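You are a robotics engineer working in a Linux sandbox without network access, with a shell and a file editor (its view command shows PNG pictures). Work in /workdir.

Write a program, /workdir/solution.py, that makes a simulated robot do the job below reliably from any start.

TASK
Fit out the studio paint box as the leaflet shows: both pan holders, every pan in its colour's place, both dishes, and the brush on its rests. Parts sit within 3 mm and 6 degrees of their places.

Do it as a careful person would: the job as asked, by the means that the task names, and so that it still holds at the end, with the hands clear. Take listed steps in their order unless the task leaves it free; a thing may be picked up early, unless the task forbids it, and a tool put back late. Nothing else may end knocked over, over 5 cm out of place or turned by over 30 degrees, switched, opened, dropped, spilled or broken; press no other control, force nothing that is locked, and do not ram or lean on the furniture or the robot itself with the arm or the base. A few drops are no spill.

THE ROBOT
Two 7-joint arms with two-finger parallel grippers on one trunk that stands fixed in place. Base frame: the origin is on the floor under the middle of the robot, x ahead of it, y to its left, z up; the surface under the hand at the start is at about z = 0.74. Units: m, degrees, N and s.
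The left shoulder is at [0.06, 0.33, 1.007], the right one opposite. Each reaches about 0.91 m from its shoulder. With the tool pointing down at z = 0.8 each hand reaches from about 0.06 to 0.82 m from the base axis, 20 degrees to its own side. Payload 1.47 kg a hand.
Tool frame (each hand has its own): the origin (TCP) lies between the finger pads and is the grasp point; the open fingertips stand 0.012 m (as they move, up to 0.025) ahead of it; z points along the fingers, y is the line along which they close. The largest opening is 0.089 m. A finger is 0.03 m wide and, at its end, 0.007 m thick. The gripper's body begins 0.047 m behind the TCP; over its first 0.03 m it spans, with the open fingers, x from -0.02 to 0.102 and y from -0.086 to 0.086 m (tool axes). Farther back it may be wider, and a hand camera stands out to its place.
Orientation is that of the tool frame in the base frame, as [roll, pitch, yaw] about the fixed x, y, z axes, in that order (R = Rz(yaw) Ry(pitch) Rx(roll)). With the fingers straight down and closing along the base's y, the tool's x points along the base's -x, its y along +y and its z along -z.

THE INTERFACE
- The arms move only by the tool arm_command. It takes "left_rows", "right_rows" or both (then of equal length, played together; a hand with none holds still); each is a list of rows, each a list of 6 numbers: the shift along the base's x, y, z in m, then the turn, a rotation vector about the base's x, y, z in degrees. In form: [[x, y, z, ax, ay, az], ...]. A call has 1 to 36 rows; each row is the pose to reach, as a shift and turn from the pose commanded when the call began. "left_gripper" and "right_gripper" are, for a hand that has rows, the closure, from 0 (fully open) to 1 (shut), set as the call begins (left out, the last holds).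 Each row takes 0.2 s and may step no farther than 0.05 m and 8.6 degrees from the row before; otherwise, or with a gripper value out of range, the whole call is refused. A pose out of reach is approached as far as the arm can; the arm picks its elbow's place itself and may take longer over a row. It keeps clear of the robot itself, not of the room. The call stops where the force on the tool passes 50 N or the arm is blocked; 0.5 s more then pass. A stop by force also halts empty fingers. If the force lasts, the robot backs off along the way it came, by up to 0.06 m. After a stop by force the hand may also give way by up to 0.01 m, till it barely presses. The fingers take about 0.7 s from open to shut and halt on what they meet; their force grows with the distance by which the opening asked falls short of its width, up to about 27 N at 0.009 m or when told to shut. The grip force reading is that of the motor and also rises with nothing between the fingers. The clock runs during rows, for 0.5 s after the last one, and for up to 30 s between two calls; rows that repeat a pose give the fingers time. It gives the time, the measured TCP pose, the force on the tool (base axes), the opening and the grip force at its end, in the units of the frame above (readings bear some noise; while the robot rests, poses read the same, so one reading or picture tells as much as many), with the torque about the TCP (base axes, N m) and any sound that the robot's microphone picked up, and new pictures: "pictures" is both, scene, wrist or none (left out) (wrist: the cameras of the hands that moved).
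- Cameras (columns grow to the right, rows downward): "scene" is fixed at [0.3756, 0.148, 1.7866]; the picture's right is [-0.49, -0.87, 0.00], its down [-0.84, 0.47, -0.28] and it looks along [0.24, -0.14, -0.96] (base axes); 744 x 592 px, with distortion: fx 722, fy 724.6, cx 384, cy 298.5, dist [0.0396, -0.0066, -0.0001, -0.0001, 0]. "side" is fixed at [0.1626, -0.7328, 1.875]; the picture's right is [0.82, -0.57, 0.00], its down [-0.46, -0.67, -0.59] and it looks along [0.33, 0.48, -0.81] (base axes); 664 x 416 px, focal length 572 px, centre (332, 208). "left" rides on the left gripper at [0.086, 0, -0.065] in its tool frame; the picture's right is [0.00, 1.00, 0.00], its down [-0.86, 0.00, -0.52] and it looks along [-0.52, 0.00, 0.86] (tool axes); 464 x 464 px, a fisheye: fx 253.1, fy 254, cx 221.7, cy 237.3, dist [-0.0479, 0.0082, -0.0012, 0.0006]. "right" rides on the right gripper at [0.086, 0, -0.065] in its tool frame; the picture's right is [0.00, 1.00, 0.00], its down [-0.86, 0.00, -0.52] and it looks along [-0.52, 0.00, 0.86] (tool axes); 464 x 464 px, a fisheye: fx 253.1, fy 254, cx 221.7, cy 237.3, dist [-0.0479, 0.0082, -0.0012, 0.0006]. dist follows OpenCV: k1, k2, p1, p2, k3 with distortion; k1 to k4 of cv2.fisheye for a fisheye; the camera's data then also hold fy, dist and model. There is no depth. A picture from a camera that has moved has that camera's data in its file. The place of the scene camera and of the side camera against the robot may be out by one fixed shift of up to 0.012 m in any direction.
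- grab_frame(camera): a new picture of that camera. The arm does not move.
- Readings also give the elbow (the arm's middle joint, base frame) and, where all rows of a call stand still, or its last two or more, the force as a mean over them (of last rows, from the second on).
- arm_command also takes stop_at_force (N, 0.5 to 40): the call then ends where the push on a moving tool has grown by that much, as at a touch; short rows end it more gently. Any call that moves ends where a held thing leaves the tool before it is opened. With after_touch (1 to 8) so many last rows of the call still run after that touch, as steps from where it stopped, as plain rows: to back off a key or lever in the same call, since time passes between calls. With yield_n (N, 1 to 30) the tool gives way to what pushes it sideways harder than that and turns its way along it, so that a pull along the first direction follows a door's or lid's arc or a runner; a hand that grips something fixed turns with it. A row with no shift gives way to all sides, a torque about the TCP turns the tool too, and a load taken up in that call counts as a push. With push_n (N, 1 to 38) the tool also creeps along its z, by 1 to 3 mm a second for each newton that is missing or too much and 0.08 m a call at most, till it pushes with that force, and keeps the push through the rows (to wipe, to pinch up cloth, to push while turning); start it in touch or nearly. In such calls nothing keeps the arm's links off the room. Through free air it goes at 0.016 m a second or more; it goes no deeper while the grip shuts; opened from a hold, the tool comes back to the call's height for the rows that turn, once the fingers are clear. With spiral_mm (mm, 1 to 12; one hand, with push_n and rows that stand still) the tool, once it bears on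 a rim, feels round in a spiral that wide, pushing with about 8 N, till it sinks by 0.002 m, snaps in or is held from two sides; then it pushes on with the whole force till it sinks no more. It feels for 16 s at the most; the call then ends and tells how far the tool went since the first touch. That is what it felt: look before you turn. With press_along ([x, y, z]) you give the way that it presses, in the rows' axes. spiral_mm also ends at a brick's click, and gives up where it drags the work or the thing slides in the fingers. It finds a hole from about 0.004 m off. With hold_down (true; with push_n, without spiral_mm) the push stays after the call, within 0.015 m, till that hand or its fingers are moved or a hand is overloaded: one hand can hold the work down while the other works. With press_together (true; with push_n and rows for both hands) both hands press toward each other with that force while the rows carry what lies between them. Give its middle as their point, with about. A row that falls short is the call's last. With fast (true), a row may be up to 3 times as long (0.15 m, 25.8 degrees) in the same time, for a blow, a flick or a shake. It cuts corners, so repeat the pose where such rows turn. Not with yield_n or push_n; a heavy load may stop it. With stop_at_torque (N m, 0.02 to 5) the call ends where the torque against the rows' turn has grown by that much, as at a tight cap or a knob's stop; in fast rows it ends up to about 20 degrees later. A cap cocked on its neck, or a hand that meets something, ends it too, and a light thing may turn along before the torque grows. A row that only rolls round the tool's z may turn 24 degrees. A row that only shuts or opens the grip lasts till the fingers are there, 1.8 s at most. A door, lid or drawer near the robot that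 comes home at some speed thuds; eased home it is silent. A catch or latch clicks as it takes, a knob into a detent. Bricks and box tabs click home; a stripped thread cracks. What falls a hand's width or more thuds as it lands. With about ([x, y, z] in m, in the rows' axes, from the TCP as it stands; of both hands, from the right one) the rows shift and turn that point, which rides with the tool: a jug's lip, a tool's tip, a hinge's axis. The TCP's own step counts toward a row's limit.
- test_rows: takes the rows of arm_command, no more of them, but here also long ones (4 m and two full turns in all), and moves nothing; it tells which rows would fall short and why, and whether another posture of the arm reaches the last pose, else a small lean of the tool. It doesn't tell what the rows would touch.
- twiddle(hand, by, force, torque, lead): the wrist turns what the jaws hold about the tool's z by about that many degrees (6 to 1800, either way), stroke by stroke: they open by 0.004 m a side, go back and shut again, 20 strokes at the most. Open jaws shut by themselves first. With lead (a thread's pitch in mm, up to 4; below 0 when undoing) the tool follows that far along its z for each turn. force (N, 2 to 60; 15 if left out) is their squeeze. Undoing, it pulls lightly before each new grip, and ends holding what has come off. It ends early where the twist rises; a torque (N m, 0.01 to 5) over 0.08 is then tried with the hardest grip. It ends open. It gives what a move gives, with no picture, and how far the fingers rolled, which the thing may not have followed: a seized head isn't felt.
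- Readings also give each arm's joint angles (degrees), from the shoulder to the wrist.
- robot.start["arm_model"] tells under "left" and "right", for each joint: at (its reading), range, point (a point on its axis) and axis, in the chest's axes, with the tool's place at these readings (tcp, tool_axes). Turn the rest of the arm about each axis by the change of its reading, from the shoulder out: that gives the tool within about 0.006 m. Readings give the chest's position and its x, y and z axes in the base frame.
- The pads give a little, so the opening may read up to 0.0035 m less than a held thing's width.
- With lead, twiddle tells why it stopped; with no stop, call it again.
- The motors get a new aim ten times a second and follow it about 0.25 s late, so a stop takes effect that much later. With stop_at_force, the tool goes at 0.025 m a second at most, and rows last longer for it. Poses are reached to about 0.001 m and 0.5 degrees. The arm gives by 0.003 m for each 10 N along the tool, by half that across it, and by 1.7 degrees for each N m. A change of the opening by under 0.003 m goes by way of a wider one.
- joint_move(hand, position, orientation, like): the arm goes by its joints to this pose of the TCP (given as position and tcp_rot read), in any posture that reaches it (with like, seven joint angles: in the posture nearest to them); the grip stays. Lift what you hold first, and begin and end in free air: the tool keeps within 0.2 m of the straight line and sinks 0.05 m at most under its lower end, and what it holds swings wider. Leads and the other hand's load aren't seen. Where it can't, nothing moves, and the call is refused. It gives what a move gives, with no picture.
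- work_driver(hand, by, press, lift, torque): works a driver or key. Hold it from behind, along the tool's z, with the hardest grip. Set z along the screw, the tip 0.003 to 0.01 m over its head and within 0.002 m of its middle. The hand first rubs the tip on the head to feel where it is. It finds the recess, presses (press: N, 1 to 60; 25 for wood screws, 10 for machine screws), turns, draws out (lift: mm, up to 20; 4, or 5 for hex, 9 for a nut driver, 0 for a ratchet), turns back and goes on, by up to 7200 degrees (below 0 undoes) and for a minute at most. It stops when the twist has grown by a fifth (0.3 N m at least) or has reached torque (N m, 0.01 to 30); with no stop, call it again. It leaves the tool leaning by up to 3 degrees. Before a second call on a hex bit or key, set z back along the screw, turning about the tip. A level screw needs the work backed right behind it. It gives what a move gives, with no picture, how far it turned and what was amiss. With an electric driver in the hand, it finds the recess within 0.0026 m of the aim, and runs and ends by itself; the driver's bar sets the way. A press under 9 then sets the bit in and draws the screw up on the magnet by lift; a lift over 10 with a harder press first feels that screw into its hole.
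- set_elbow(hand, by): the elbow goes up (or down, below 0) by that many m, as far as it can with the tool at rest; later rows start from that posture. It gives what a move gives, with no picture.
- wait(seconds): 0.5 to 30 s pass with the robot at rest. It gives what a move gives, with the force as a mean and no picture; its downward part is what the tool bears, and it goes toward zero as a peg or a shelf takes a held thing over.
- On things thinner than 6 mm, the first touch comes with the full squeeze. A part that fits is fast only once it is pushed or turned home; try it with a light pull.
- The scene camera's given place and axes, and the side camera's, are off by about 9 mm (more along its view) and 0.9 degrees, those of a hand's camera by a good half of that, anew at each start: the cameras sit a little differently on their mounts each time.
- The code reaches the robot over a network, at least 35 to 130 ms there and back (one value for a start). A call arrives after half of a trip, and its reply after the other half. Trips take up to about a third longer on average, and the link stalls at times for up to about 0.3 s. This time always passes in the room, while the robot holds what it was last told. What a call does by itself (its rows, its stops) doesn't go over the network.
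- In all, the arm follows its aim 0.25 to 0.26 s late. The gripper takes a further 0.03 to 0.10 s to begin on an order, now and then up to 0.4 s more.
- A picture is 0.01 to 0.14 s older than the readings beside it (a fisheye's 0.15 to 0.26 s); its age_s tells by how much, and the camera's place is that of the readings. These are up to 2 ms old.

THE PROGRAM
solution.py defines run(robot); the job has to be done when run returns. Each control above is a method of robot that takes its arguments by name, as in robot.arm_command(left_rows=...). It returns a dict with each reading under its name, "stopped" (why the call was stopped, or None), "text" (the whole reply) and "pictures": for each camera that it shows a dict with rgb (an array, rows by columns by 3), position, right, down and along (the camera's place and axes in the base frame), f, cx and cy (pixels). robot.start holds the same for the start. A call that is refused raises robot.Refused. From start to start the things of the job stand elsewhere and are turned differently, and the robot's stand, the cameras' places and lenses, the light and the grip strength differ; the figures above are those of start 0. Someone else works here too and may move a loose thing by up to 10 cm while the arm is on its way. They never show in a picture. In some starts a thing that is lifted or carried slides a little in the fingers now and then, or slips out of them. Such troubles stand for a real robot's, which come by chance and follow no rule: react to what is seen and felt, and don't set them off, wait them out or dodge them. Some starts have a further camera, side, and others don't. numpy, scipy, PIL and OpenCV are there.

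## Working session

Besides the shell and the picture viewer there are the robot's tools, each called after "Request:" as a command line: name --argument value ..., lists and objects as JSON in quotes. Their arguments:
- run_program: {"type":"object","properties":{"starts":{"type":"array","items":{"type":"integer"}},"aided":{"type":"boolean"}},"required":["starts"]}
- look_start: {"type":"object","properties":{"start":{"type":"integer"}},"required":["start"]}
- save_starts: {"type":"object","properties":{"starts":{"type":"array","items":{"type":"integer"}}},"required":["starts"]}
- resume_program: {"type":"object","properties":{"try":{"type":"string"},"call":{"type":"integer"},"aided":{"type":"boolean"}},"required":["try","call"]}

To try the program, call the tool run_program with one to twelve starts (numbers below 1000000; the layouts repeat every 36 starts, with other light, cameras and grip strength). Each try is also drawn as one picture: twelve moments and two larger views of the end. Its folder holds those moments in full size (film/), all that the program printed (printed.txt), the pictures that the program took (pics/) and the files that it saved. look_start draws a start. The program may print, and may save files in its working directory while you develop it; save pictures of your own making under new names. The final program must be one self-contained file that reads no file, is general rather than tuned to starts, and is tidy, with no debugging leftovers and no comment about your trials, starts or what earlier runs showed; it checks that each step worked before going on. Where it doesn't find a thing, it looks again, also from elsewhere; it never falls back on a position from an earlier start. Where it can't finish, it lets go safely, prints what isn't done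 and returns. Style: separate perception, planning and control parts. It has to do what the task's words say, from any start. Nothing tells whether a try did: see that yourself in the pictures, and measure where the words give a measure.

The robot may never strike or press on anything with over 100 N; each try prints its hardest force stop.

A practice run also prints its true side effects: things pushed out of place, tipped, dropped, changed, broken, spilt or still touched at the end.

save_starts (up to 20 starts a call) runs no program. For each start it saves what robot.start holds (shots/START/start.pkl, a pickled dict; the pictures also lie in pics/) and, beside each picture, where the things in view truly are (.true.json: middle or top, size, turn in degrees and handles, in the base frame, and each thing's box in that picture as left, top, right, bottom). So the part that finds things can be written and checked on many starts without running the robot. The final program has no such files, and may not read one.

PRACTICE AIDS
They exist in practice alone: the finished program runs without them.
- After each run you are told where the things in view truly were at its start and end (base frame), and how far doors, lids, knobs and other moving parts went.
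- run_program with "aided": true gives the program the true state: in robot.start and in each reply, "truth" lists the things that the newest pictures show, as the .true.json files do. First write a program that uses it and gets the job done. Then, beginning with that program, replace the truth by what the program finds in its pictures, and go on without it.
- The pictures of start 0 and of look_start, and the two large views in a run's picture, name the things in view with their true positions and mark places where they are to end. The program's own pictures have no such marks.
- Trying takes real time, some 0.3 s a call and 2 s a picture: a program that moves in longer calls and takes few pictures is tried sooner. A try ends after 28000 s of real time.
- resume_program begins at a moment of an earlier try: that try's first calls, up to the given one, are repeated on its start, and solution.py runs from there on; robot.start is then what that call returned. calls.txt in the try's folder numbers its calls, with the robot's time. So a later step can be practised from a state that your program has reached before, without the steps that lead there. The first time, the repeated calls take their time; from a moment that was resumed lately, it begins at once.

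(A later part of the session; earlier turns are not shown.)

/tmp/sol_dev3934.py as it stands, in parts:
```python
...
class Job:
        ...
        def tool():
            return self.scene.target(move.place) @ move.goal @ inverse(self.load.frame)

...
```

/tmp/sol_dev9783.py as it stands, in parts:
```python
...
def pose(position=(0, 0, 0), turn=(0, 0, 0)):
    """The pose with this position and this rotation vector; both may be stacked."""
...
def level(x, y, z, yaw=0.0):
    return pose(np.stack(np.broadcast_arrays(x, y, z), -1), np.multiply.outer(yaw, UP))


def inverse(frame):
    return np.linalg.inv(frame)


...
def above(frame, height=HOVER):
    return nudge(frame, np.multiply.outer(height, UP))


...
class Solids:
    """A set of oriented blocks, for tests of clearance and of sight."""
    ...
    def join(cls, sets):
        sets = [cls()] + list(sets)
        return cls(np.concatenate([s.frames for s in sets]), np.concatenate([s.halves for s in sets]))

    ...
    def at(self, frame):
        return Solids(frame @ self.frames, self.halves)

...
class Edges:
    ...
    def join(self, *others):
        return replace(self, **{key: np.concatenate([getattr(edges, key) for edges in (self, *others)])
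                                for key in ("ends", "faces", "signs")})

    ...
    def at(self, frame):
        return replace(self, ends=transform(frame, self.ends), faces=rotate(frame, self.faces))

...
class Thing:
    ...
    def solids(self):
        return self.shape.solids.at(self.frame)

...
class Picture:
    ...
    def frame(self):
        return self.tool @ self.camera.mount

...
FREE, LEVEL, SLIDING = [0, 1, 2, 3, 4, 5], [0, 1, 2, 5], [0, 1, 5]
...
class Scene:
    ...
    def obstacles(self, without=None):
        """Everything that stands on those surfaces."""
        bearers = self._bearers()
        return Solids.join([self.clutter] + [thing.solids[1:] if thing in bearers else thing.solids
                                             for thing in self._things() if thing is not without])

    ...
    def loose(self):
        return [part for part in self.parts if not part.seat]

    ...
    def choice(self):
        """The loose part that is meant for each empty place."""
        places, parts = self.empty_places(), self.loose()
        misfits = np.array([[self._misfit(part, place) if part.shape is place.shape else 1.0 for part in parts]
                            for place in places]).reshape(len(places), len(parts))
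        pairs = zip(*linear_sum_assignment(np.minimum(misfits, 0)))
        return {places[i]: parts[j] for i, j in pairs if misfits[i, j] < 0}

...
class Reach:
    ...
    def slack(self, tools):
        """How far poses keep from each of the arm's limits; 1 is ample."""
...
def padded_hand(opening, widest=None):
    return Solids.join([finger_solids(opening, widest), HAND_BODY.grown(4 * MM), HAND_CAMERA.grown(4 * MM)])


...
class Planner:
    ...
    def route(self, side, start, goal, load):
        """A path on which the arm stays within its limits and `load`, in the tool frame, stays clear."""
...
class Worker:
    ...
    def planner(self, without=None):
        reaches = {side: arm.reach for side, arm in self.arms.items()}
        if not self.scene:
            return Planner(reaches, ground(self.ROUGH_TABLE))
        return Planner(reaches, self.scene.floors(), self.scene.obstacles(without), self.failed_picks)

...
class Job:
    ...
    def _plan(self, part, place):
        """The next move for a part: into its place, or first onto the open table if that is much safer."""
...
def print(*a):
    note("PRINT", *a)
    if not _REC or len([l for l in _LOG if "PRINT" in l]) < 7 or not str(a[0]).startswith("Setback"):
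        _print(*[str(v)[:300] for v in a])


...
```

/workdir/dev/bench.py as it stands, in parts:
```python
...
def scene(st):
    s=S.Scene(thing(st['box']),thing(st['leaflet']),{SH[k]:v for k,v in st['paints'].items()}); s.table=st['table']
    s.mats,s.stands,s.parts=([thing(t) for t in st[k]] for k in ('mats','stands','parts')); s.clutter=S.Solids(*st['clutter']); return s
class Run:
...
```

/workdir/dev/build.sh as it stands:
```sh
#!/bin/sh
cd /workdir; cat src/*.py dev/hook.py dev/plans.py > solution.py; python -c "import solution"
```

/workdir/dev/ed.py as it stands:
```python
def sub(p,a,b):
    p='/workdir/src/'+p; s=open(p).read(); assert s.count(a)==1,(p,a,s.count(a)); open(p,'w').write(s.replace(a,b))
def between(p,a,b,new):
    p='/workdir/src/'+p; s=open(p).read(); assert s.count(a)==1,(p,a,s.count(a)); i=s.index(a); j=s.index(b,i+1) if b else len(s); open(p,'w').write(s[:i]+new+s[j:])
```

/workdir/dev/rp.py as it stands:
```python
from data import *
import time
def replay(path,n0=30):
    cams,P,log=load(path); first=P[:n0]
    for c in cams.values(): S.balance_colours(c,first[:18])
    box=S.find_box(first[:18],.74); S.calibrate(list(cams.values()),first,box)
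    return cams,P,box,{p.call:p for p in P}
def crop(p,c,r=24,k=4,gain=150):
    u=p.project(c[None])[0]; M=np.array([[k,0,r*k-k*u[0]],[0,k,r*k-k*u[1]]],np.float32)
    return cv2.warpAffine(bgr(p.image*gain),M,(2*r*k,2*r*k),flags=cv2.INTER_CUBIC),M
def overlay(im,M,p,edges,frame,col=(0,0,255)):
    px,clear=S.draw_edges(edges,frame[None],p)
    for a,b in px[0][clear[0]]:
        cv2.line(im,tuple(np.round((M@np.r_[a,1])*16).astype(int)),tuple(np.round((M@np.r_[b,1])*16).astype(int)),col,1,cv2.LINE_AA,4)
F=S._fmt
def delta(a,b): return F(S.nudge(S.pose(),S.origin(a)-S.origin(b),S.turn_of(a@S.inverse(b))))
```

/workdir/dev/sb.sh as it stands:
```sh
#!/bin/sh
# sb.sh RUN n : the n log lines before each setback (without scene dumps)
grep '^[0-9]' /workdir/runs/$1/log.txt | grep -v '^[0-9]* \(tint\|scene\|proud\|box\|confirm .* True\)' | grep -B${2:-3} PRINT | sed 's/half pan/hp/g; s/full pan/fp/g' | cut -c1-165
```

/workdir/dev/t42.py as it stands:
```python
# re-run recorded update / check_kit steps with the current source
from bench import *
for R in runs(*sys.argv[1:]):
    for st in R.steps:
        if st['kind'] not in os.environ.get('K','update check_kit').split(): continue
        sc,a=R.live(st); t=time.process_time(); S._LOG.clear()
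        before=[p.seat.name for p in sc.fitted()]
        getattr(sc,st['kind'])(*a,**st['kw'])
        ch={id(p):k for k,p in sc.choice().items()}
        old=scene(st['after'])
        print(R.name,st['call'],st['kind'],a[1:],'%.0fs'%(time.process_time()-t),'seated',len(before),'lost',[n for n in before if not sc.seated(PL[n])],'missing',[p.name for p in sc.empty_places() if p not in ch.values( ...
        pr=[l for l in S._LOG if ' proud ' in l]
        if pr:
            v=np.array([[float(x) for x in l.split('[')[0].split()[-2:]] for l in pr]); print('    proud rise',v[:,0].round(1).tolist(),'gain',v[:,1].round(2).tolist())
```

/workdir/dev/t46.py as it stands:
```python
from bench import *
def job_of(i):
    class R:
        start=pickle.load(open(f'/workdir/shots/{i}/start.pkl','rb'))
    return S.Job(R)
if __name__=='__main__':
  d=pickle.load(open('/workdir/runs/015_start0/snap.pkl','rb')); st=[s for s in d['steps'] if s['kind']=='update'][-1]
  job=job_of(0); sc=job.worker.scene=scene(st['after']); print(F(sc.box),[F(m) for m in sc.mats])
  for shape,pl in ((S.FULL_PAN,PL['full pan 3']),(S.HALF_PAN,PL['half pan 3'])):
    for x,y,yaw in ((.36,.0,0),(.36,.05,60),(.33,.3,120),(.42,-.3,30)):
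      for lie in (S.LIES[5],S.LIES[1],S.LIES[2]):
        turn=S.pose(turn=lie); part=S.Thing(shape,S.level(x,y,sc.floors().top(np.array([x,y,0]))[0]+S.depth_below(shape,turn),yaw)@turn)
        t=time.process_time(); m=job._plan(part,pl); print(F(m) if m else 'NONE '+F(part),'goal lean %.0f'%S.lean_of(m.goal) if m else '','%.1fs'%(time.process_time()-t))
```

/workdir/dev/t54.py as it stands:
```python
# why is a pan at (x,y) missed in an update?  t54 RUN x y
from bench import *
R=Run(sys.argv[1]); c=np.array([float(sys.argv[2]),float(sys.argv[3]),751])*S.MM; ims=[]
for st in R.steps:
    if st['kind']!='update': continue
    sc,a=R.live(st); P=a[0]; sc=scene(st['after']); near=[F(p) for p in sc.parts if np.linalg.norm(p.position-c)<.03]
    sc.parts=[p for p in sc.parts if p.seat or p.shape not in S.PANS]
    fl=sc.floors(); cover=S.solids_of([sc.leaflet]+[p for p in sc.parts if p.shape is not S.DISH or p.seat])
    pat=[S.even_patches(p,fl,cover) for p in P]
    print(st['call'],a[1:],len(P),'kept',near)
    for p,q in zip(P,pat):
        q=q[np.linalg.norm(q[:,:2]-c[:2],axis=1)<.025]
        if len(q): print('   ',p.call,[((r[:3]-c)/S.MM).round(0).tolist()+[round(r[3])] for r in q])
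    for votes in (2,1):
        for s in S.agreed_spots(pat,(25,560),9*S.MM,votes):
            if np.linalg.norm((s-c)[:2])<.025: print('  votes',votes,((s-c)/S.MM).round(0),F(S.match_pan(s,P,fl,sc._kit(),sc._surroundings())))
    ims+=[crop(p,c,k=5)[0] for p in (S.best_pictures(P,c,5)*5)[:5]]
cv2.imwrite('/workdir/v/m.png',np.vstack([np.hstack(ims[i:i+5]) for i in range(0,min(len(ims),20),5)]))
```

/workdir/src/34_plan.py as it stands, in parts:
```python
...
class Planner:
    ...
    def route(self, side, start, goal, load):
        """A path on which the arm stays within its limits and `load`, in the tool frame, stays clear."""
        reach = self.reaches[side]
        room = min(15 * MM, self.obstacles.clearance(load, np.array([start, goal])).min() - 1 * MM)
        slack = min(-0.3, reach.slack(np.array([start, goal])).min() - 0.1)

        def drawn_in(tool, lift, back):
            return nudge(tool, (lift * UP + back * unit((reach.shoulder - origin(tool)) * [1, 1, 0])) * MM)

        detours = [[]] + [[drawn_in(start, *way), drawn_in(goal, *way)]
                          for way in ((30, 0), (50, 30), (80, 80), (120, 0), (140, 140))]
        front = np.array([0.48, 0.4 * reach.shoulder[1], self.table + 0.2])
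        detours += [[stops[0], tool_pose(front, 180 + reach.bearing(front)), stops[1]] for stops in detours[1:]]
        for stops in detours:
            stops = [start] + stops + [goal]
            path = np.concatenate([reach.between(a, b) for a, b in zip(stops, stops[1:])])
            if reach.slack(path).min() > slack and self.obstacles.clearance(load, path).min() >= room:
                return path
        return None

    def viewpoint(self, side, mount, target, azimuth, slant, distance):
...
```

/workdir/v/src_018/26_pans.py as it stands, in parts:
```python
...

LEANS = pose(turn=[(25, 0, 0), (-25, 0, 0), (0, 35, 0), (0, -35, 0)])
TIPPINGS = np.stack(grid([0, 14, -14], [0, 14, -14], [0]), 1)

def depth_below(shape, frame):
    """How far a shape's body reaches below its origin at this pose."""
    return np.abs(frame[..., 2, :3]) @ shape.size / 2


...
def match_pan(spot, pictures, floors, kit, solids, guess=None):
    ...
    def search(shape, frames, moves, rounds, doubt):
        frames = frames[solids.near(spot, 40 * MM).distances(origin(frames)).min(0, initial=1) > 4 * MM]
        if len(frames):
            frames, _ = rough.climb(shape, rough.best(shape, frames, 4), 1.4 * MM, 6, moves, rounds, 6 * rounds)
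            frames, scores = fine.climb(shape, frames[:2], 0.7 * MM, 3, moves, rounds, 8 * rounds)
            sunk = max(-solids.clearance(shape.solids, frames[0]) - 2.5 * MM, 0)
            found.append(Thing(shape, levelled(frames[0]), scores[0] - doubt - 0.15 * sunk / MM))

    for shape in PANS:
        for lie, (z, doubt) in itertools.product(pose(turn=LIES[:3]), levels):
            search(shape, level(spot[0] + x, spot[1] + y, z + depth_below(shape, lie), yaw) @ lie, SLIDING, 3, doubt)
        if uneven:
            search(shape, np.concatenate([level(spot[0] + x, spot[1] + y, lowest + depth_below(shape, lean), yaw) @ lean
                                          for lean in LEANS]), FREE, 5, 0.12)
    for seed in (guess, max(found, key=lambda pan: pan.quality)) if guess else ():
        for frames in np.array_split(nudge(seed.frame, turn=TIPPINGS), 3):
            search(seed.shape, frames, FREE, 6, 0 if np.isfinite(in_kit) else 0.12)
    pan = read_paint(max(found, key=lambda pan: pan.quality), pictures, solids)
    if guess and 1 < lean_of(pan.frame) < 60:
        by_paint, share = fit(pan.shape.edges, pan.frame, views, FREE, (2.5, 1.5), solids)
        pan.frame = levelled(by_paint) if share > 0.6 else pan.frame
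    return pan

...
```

View /workdir/v/m.png

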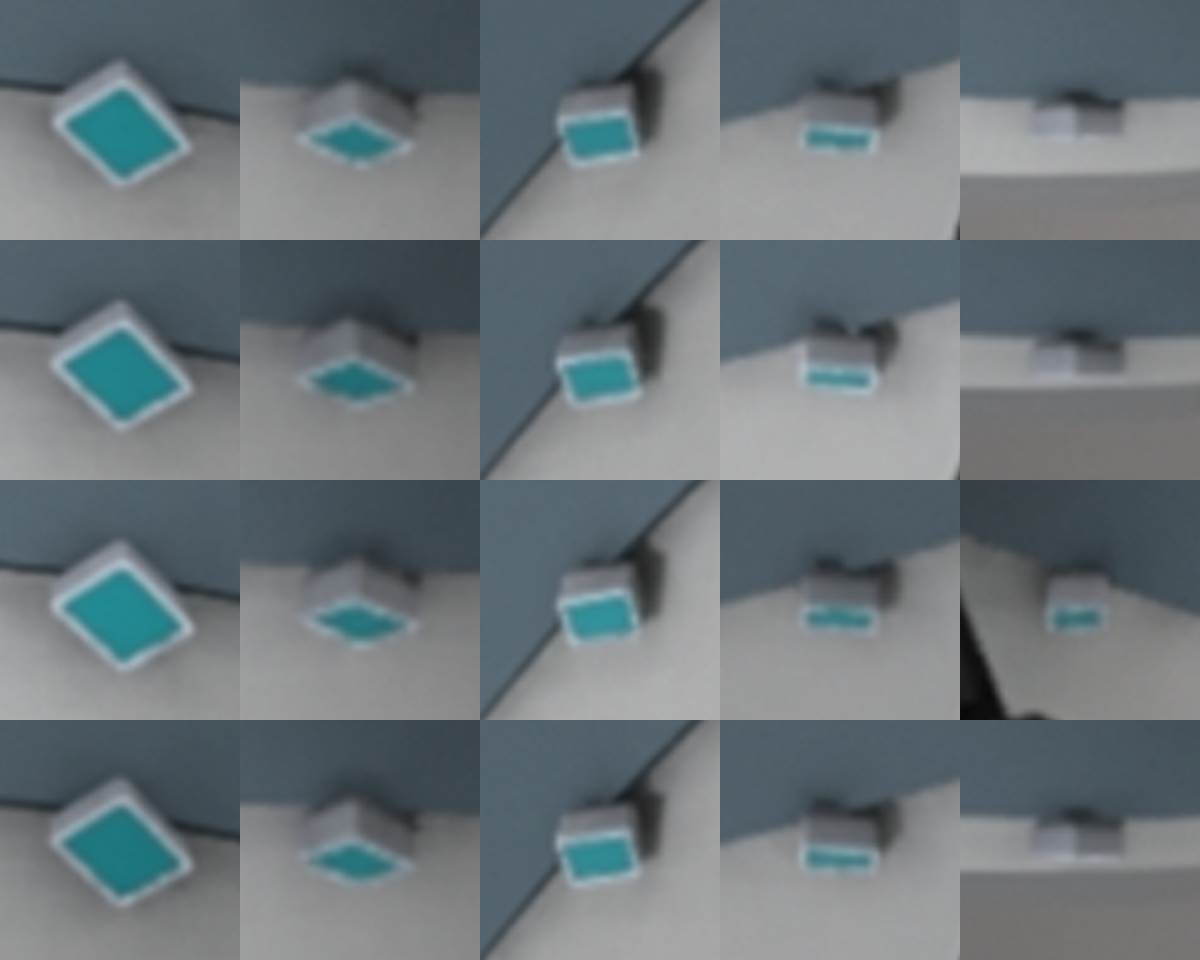

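```bash
cd /workdir/dev && python - <<'EOF'
from ed import *
sub('26_pans.py','''LEANS = pose(turn=[(25, 0, 0), (-25, 0, 0), (0, 35, 0), (0, -35, 0)])
''','''LEANS = pose(turn=[[(25, 0, 0), (-25, 0, 0), (0, 35, 0), (0, -35, 0)],
                   [(25, 28, 0), (-25, 28, 0), (25, -28, 0), (-25, -28, 0)]])
''')
sub('26_pans.py','''        if uneven:
            search(shape, np.concatenate([level(spot[0] + x, spot[1] + y, lowest + depth_below(shape, lean), yaw) @ lean
                                          for lean in LEANS]), FREE, 5, 0.12)
''','''        for leans in LEANS if uneven else ():
            search(shape, np.concatenate([level(spot[0] + x, spot[1] + y, lowest + depth_below(shape, lean), yaw) @ lean
                                          for lean in leans]), FREE, 5, 0.12)
''')
EOF
python t54.py 018_start15 520 -322 | grep -v "^    "; python t54.py 018_start17 761 -267 | grep -v "^    "; cat /tmp/s1.txt /tmp/s2.txt | grep -v Setb
```

```text
35 [] 30 kept ['<half pan 520.2,-322.0,750.4 y127 l48 q0.48>']
  votes 2 [ 1. -1. -1.] <half pan 520.2,-322.0,750.4 y127 l48 q0.48>
  votes 1 [ 1. -1. -1.] <half pan 520.2,-322.0,750.4 y127 l48 q0.48>
84 [False] 18 kept []
  votes 2 [-1. -1. -1.] <half pan 520.0,-321.9,750.4 y126 l48 q0.52>
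  votes 1 [-1. -1. -1.] <half pan 520.0,-321.9,750.4 y126 l48 q0.52>
251 [False] 18 kept []
  votes 2 [-3.  0. -1.] <half pan 520.1,-322.3,750.3 y123 l50 q0.53>
  votes 1 [-3.  0. -1.] <half pan 520.1,-322.3,750.3 y123 l50 q0.53>
  votes 1 [ -3. -22.  -1.] <half pan 506.6,-353.5,747.3 y40 l90 q0.01>
279 [False] 18 kept []
  votes 2 [-2.  1. -1.] <half pan 520.4,-321.6,751.0 y126 l50 q0.49>
  votes 1 [-2.  1. -1.] <half pan 520.4,-321.6,751.0 y126 l50 q0.49>
379 [True] 44 kept []
  votes 2 [-1. -1. -1.] <half pan 520.1,-321.9,751.6 y125 l49 q0.62>
  votes 1 [-1. -1. -1.] <half pan 520.1,-321.9,751.6 y125 l49 q0.62>
  votes 1 [-0. 21. -1.] <full pan 508.4,-294.8,744.3 y-57 l180 q0.01>
  votes 1 [ -1. -20.  -1.] <full pan 507.1,-349.6,744.3 y-36 l180 q0.01>
426 [True] 44 kept ['<half pan 519.8,-321.8,751.6 y129 l42 q0.40>']
  votes 2 [-3. -1. -1.] <half pan 520.2,-321.9,751.8 y125 l50 q0.60>
  votes 1 [-3. -1. -1.] <half pan 520.2,-321.9,751.8 y125 l50 q0.60>
35 [] 30 kept []
  votes 2 [ 1.  1. -1.] <half pan 760.7,-266.7,752.3 y55 l44 q0.36>
  votes 1 [ 1.  1. -1.] <half pan 760.7,-266.7,752.3 y55 l44 q0.36>
84 [False] 18 kept []
  votes 2 [ 1.  2. -1.] <half pan 760.8,-266.5,751.9 y52 l43 q0.34>
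  votes 1 [ 1.  2. -1.] <half pan 760.8,-266.5,751.9 y52 l43 q0.34>
120 [False] 18 kept []
  votes 2 [ 1.  2. -1.] <half pan 760.2,-266.1,753.1 y51 l41 q0.30>
  votes 1 [ 1.  2. -1.] <half pan 760.2,-266.1,753.1 y51 l41 q0.30>
333 [True] 44 kept ['<half pan 761.0,-266.5,752.8 y50 l41 q0.42>']
  votes 2 [ 2.  1. -1.] <half pan 761.0,-266.3,752.8 y51 l42 q0.43>
  votes 1 [ 2.  1. -1.] <half pan 761.0,-266.3,752.8 y51 l42 q0.43>
018_start19 39 293 294
018_start15 108 497 498
018_start17 102 413 414
018_start20 100 380 381
018_start18 102 390 391
```

```bash
cd /workdir && sh dev/sb.sh 018_start28 3; sleep 100; cat /tmp/s1.txt /tmp/s2.txt | grep -v Setb
```

```text
98 insert [-0.3 -0.4 -0.3|-0.1 0.0 -0.1]
100 track fp holder [-0.3 -0.0 0.0|0.0 0.0 -0.1] 0.85
100 carry left <fp 842.7,267.6,744.0 y71 l0 q0.78> -> aside[340.0 0.0 748.9|15.0 0.9 6.8] w19/33 lean18 cost2.03 tip[12.  -0.   4.5]
100 PRINT Setback: the left arm has no free route.
--
122 carry left <fp 842.8,267.7,744.0 y72 l0 q0.72> -> aside[340.0 0.0 748.9|15.0 0.9 6.7] w19/33 lean18 cost2.04 tip[12.  -0.   4.5]
124 track fp [-1.0 -0.4 0.0|0.0 0.0 -0.5] 1.00
126 held [-0.9 0.0 -0.2|0.0 0.2 -0.0] 19.20
126 PRINT Setback: the left arm has no free route.
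--
149 carry left <fp 843.0,266.6,744.0 y68 l0 q0.78> -> aside[340.0 0.0 748.9|15.0 0.9 6.8] w19/33 lean18 cost1.64 tip[ 6. -0.  3.]
151 track fp [-0.8 -0.9 0.0|0.0 0.0 2.2] 0.95
153 held [0.9 0.0 0.0|0.0 -0.0 -0.0] 0.00
153 PRINT Setback: the fingers do not hold the fp as they should.
--
344 track box [0.1 0.5 0.0|0.0 0.0 -0.2] 0.97
346 insert [0.0 0.5 -0.4|-0.1 0.1 0.0]
348 track box [-0.1 0.1 0.0|0.0 0.0 0.0] 0.93
362 PRINT The paint box is fitted out.
018_start19 39 293 294
018_start15 108 497 498
018_start28 96 362 363
018_start17 102 413 414
018_start20 100 380 381
018_start18 102 390 391
018_start23 101 407 408
018_start27 89 287 288
```

```bash
cd /workdir/dev && cat > t57.py <<'EOF'
from bench import *
from t46 import job_of
R=Run('018_start28'); job=job_of(28); W=job.worker
def debug(pl,side,start,goal,load):
    reach=pl.reaches[side]
    print('start',F(start),'goal',F(goal)); print(' slack',reach.slack(np.array([start,goal])).T.round(2).tolist(),'clear',(pl.obstacles.clearance(load,np.array([start,goal]))/S.MM).round(1))
    ob=pl.obstacles; 
    class Spy(S.Solids):
        def clearance(s,l,path,*a):
            c=S.Solids.clearance(s,l,path,*a); return c
    o=reach.slack
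    def sl(p):
        r=o(p)
        if len(p)>2:
            c=ob.clearance(load,p); print('   path',len(p),'slack %.2f (limit %d at %d)'%(r.min(),*np.unravel_index(r.argmin(),r.shape)),'clear %.1f at %d'%(c.min()/S.MM,c.argmin()))
        return r
    reach.slack=sl; print(' ->',pl.route(side,start,goal,load) is not None); del reach.slack
for call in (100,122):
    st=[s for s in R.steps if s['call']<=call][-1]; W.scene=sc=scene(st['after'])
    part=min(sc.loose(),key=lambda p:np.linalg.norm(p.position-[.843,.267,.744])); place=[k for k,v in sc.choice().items() if v is part][0]
    m=job._plan(part,place); print(F(m))
    if call==100: debug(W.planner(),'left',tool(R.log[100][2],'left'),S.above(part.frame@m.pick),S.padded_hand(m.grips.opening))
    else:
        sc.parts.remove(part); load=S.Solids.join([S.padded_hand(m.grips.width),part.shape.solids.at(S.inverse(m.hold))])
        debug(W.planner(),'left',S.above(tool(R.log[126][2],'left')),S.above(m.goal@m.hold),load)
EOF
python t57.py
```

```text
left <full pan 842.7,267.6,744.0 y71 l0 q0.78> -> aside[340.0 0.0 748.9|15.0 0.9 6.8] w19/33 lean18 cost2.03 tip[12.  -0.   4.5]
start [476.5 18.0 830.1|179.5 11.1 -0.3] goal [823.2 274.5 811.7|172.3 -29.5 27.3]
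 slack [[12.58, 6.25, 2.58, 3.14, 4.42, 7.16, 5.96], [1.28, 10.49, 2.66, 3.92, 3.57, 15.83, 11.09]] clear [20.  14.9]
   path 55 slack 1.28 (limit 0 at 54) clear -4.7 at 49
   path 65 slack 1.18 (limit 0 at 59) clear 2.9 at 56
   path 72 slack 1.28 (limit 0 at 71) clear 13.3 at 68
   path 83 slack 1.28 (limit 0 at 82) clear 13.6 at 80
   path 89 slack 0.30 (limit 0 at 71) clear 12.5 at 79
   path 100 slack 1.28 (limit 0 at 99) clear 13.6 at 97
   path 79 slack 1.18 (limit 0 at 73) clear 6.5 at 71
   path 80 slack 1.28 (limit 0 at 79) clear 13.3 at 76
   path 88 slack 1.28 (limit 0 at 87) clear 13.6 at 85
   path 98 slack 0.30 (limit 0 at 80) clear 12.5 at 88
   path 102 slack 1.28 (limit 0 at 101) clear 13.6 at 99
 -> False
left <full pan 842.8,267.7,744.0 y72 l0 q0.72> -> aside[340.0 0.0 748.9|15.0 0.9 6.7] w19/33 lean18 cost2.04 tip[12.  -0.   4.5]
start [822.9 273.1 811.8|172.6 -29.0 27.0] goal [338.4 13.5 821.2|133.0 -118.2 3.5]
 slack [[1.26, 10.5, 2.69, 3.94, 3.58, 15.82, 11.06], [19.92, 3.5, 1.64, 3.34, 4.33, 3.71, 5.87]] clear [13.8 20. ]
   path 70 slack 1.26 (limit 0 at 0) clear -4.1 at 4
   path 80 slack 1.15 (limit 0 at 4) clear 1.7 at 7
   path 86 slack 1.26 (limit 0 at 0) clear 12.3 at 3
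   path 96 slack 1.26 (limit 0 at 0) clear 12.7 at 2
   path 104 slack 0.27 (limit 0 at 16) clear 11.4 at 5
   path 112 slack 1.26 (limit 0 at 0) clear 12.6 at 2
   path 86 slack 1.15 (limit 0 at 4) clear 5.4 at 7
   path 90 slack 1.26 (limit 0 at 0) clear 12.3 at 3
   path 99 slack 1.26 (limit 0 at 0) clear 12.7 at 2
   path 107 slack 0.27 (limit 0 at 16) clear 11.4 at 5
   path 116 slack 1.26 (limit 0 at 0) clear 12.6 at 2
 -> False
```

```bash
cd /workdir/dev && python - <<'EOF'
from ed import *
sub('34_plan.py','''        for stops in detours:
            stops = [start] + stops + [goal]
            path = np.concatenate([reach.between(a, b) for a, b in zip(stops, stops[1:])])
            if reach.slack(path).min() > slack and self.obstacles.clearance(load, path).min() >= room:
                return path
        return None
''','''        best, widest = None, min(room, room / 3)
        for stops in detours:
            stops = [start] + stops + [goal]
            path = np.concatenate([reach.between(a, b) for a, b in zip(stops, stops[1:])])
            if reach.slack(path).min() > slack and (gap := self.obstacles.clearance(load, path).min()) >= widest:
                best, widest = path, gap
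                if gap >= room:
                    break
        return best
''')
sub('34_plan.py','''        """A path on which the arm stays within its limits and `load`, in the tool frame, stays clear."""''','''        """A path on which the arm stays within its limits and `load`, in the tool frame, stays clear.

        It is the shortest that leaves as much room as there is at its ends, or else the widest.
        """''')
EOF
python t57.py | grep -v path; sh sb.sh 018_start25 3; sh sb.sh 018_start15 3;  sh sb.sh 018_start20 2; sh sb.sh 018_start18 2; sh sb.sh 018_start23 2;sh sb.sh 018_start12 2
```

```text
left <full pan 842.7,267.6,744.0 y71 l0 q0.78> -> aside[340.0 0.0 748.9|15.0 0.9 6.8] w19/33 lean18 cost2.03 tip[12.  -0.   4.5]
start [476.5 18.0 830.1|179.5 11.1 -0.3] goal [823.2 274.5 811.7|172.3 -29.5 27.3]
 slack [[12.58, 6.25, 2.58, 3.14, 4.42, 7.16, 5.96], [1.28, 10.49, 2.66, 3.92, 3.57, 15.83, 11.09]] clear [20.  14.9]
 -> True
left <full pan 842.8,267.7,744.0 y72 l0 q0.72> -> aside[340.0 0.0 748.9|15.0 0.9 6.7] w19/33 lean18 cost2.04 tip[12.  -0.   4.5]
start [822.9 273.1 811.8|172.6 -29.0 27.0] goal [338.4 13.5 821.2|133.0 -118.2 3.5]
 slack [[1.26, 10.5, 2.69, 3.94, 3.58, 15.82, 11.06], [19.92, 3.5, 1.64, 3.34, 4.33, 3.71, 5.87]] clear [13.8 20. ]
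 -> True
103 carry left <fp 647.1,439.6,743.9 y31 l0 q0.95> -> fp 3 w30/44 lean0 cost0.11 tip[-3. -0.  0.]
104 track fp [-0.7 -1.4 0.0|0.0 0.0 0.8] 1.01
106 held [-0.7 0.0 -0.8|0.0 -0.2 -0.0] 0.00
106 PRINT Setback: the fingers do not hold the fp as they should.
--
301 track box [-0.8 0.7 0.0|0.0 0.0 -0.3] 0.67
303 insert [0.1 0.2 -1.8|-0.0 0.0 -0.0]
305 track box [-0.2 0.2 0.0|0.0 0.0 0.1] 0.93
319 PRINT The paint box is fitted out.
225 carry left <hp 657.4,32.7,744.3 y95 l0 q0.87> -> hp 6 w19/33 lean0 cost0.12 tip[-0.  0.  0.]
227 track hp [0.1 0.6 0.0|0.0 0.0 0.7] 0.94
229 held [-0.4 0.0 0.3|0.0 -0.0 0.0] 0.10
229 PRINT Setback: the fingers do not hold the hp as they should.
--
251 carry left <hp 724.4,78.3,744.3 y97 l0 q0.83> -> hp 6 w19/33 lean6 cost0.45 tip[-3.   0.   1.5]
253 track hp [0.1 0.7 0.0|0.0 0.0 -0.3] 0.87
255 held [1.4 -0.0 -0.8|0.0 -0.1 -0.0] 19.10
256 PRINT Setback: the left hand stopped short (stopped in row 10 (left hand): the held thing left the tool; the commanded pose is now the measured one).
--
327 track hp holder [-0.2 -0.2 0.0|0.0 0.0 -0.1] 0.77
329 insert [-0.1 0.3 0.0|-0.1 -0.1 -0.0]
331 track hp holder [0.0 -0.2 0.0|0.0 0.0 -0.0] 0.83
331 PRINT Setback: no way was found to fill hp 5.
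--
379 paint 0.07 0.99
379 paint 0.08 1.01
379 paint 0.07 0.98
379 PRINT Setback: no way was found to fill hp 5.
--
478 track box [-0.9 -0.4 0.0|0.0 0.0 -0.5] 0.84
480 insert [-0.0 -0.4 -1.7|-0.1 0.1 0.1]
482 track box [0.5 0.2 0.0|0.0 0.0 0.5] 0.83
497 PRINT The paint box is fitted out.
300 track hp [0.2 0.8 0.0|0.0 0.0 -0.5] 0.83
302 held [-0.7 0.0 -1.5|-0.0 -0.1 0.0] 19.20
303 PRINT Setback: the fingers do not hold the hp as they should.
--
363 insert [-0.1 0.4 -1.5|0.1 -0.0 -0.0]
365 track box [0.0 0.2 0.0|0.0 0.0 0.0] 0.80
380 PRINT The paint box is fitted out.
39 track fp holder [0.0 0.5 0.0|0.0 0.0 0.1] 0.91
41 held [0.4 -0.0 0.2|-0.0 0.0 0.0] 37.90
42 PRINT Setback: the left hand stopped short (stopped in row 13 (left hand): the held thing left the tool; the commanded pose is now the measured one).
--
146 track fp [-1.5 0.1 0.0|0.0 0.0 1.0] 0.96
148 held [0.9 0.0 0.5|0.0 -0.0 0.0] 30.20
149 PRINT Setback: the left hand stopped short (stopped in row 12 (left hand): the held thing left the tool; the commanded pose is now the measured one).
--
238 carry right <hp 718.0,-327.5,753.2 y140 l0 q1.12> -> hp 1 w19/33 lean0 cost0.11 tip[-3.  0.  0.]
240 track hp [-3.1 0.1 0.0|0.0 0.0 -12.6] -0.01
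240 PRINT Setback: the hp is not where it was seen.
--
374 insert [1.1 0.0 -0.6|0.3 0.0 0.1]
376 track box [-0.5 -0.2 0.0|0.0 0.0 0.1] 0.93
390 PRINT The paint box is fitted out.
76 track hp holder [-0.4 -0.2 0.0|0.0 0.0 0.1] 0.88
78 held [-0.0 -0.0 -0.0|-0.0 0.1 -0.0] 27.10
79 PRINT Setback: the left hand stopped short (stopped in row 5 (left hand): the held thing left the tool; the commanded pose is now the measured one).
--
139 track fp [-1.0 -0.5 0.0|0.0 0.0 -1.1] 0.85
141 held [0.1 0.0 -0.2|0.0 -0.0 0.0] 30.00
142 PRINT Setback: the left hand stopped short (stopped in row 9 (left hand): the held thing left the tool; the commanded pose is now the measured one).
--
201 carry left <fp 640.7,115.1,752.9 y27 l0 q0.80> -> fp 5 w30/44 lean0 cost0.35 tip[ 3. -0.  0.]
203 track fp [-3.1 3.3 0.0|0.0 0.0 1.4] -0.11
203 PRINT Setback: the fp is not where it was seen.
--
242 track fp [0.3 -1.9 0.0|0.0 0.0 0.8] 0.87
244 held [0.2 0.0 -0.2|0.0 -0.0 -0.0] 29.90
245 PRINT Setback: the left hand stopped short (stopped in row 12 (left hand): the held thing left the tool; the commanded pose is now the measured one).
--
390 insert [-0.7 -0.1 -0.2|0.1 0.0 0.1]
392 track box [-0.0 -0.5 0.0|0.0 0.0 -0.0] 0.87
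407 PRINT The paint box is fitted out.
153 track hp [-0.9 0.7 0.0|0.0 0.0 1.4] 0.87
155 held [0.4 -0.0 -0.3|0.0 -0.2 -0.0] 16.20
156 PRINT Setback: the right hand stopped short (stopped in row 8 (right hand): the held thing left the tool; the commanded pose is now the measured one).
--
267 insert [-0.4 0.7 -0.2|-0.0 0.0 0.1]
269 track box [-0.1 0.2 0.0|0.0 0.0 0.1] 0.95
283 PRINT The paint box is fitted out.
```

```bash
cd /workdir/dev; cat /tmp/s1.txt /tmp/s2.txt | grep -v Setb | wc -l; (K=update python t42.py 018_start15 018_start23 > /tmp/a1.txt 2>&1 &) ; K=update python t42.py 018_start17 018_start18 018_start20 > /tmp/a2.txt 2>&1; sleep 20; cat /tmp/a1.txt /tmp/a2.txt | sed 's/half pan/hp/g; s/full pan/fp/g' | cut -c1-260
```

```text
9
018_start15 35 update [] 21s seated 0 lost [] missing [] extra [] weak ['<hp 520.2,-322.0,750.4 y127 l48 q0.48>']
018_start15 84 update [False] 14s seated 2 lost [] missing [] extra [] weak ['<hp 520.0,-321.9,750.4 y126 l48 q0.52>']
018_start15 251 update [False] 12s seated 13 lost [] missing [] extra [] weak ['<hp 520.1,-322.3,750.3 y123 l50 q0.53>']
018_start15 279 update [False] 13s seated 13 lost [] missing [] extra [] weak ['<hp 520.4,-321.6,751.0 y126 l50 q0.49>']
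018_start15 379 update [True] 50s seated 16 lost [] missing [] extra [] weak []
018_start15 426 update [True] 52s seated 16 lost [] missing [] extra [] weak []
018_start23 34 update [] 16s seated 0 lost [] missing [] extra [] weak []
018_start23 102 update [False] 14s seated 1 lost [] missing [] extra [] weak ['<hp holder 357.5,133.7,743.3 y4 l0 q0.51>']
018_start23 137 update [False] 13s seated 2 lost [] missing [] extra [] weak []
018_start23 164 update [False] 13s seated 2 lost [] missing [] extra [] weak []
018_start23 224 update [False] 12s seated 6 lost [] missing [] extra [] weak []
018_start23 267 update [False] 11s seated 8 lost [] missing [] extra [] weak []
018_start17 35 update [] 19s seated 0 lost [] missing [] extra [] weak ['<hp 760.7,-266.7,752.3 y55 l44 q0.36>']
018_start17 84 update [False] 15s seated 2 lost [] missing [] extra [] weak ['<hp 607.1,-381.6,744.4 y122 l0 q0.55>', '<hp 760.8,-266.5,751.9 y52 l43 q0.34>']
018_start17 120 update [False] 28s seated 3 lost [] missing ['hp 1'] extra ['<hp 760.2,-266.1,753.1 y51 l41 q0.30>'] weak []
018_start17 333 update [True] 49s seated 16 lost [] missing [] extra [] weak ['<hp 761.0,-266.3,752.8 y51 l42 q0.43>']
018_start18 35 update [] 24s seated 0 lost [] missing [] extra [] weak []
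018_start18 64 update [False] 19s seated 0 lost [] missing [] extra [] weak []
018_start18 136 update [False] 18s seated 2 lost [] missing [] extra [] weak []
018_start18 172 update [False] 31s seated 3 lost [] missing [] extra [] weak []
018_start18 261 update [False] 15s seated 9 lost [] missing [] extra [] weak []
018_start20 35 update [] 22s seated 0 lost [] missing [] extra [] weak []
018_start20 106 update [False] 14s seated 2 lost [] missing [] extra [] weak []
018_start20 325 update [False] 16s seated 16 lost [] missing [] extra [] weak []
```

```bash
cd /workdir
sh dev/build.sh && mkdir -p v/src_019 && cp src/*.py v/src_019/ && cp dev/plans.py v/src_019/99_plans.txt && cat dev/plans.py | cut -c1-200 | head -5; rm -f /tmp/sol_dev*.py /tmp/snap*.py; df -h /workdir | tail -1; du -sh runs
```

```text
_SIGNS.update({})
_PLANS.update({})
/dev/vda        252G  8.1G   74G  10% /
6.1G	runs
```

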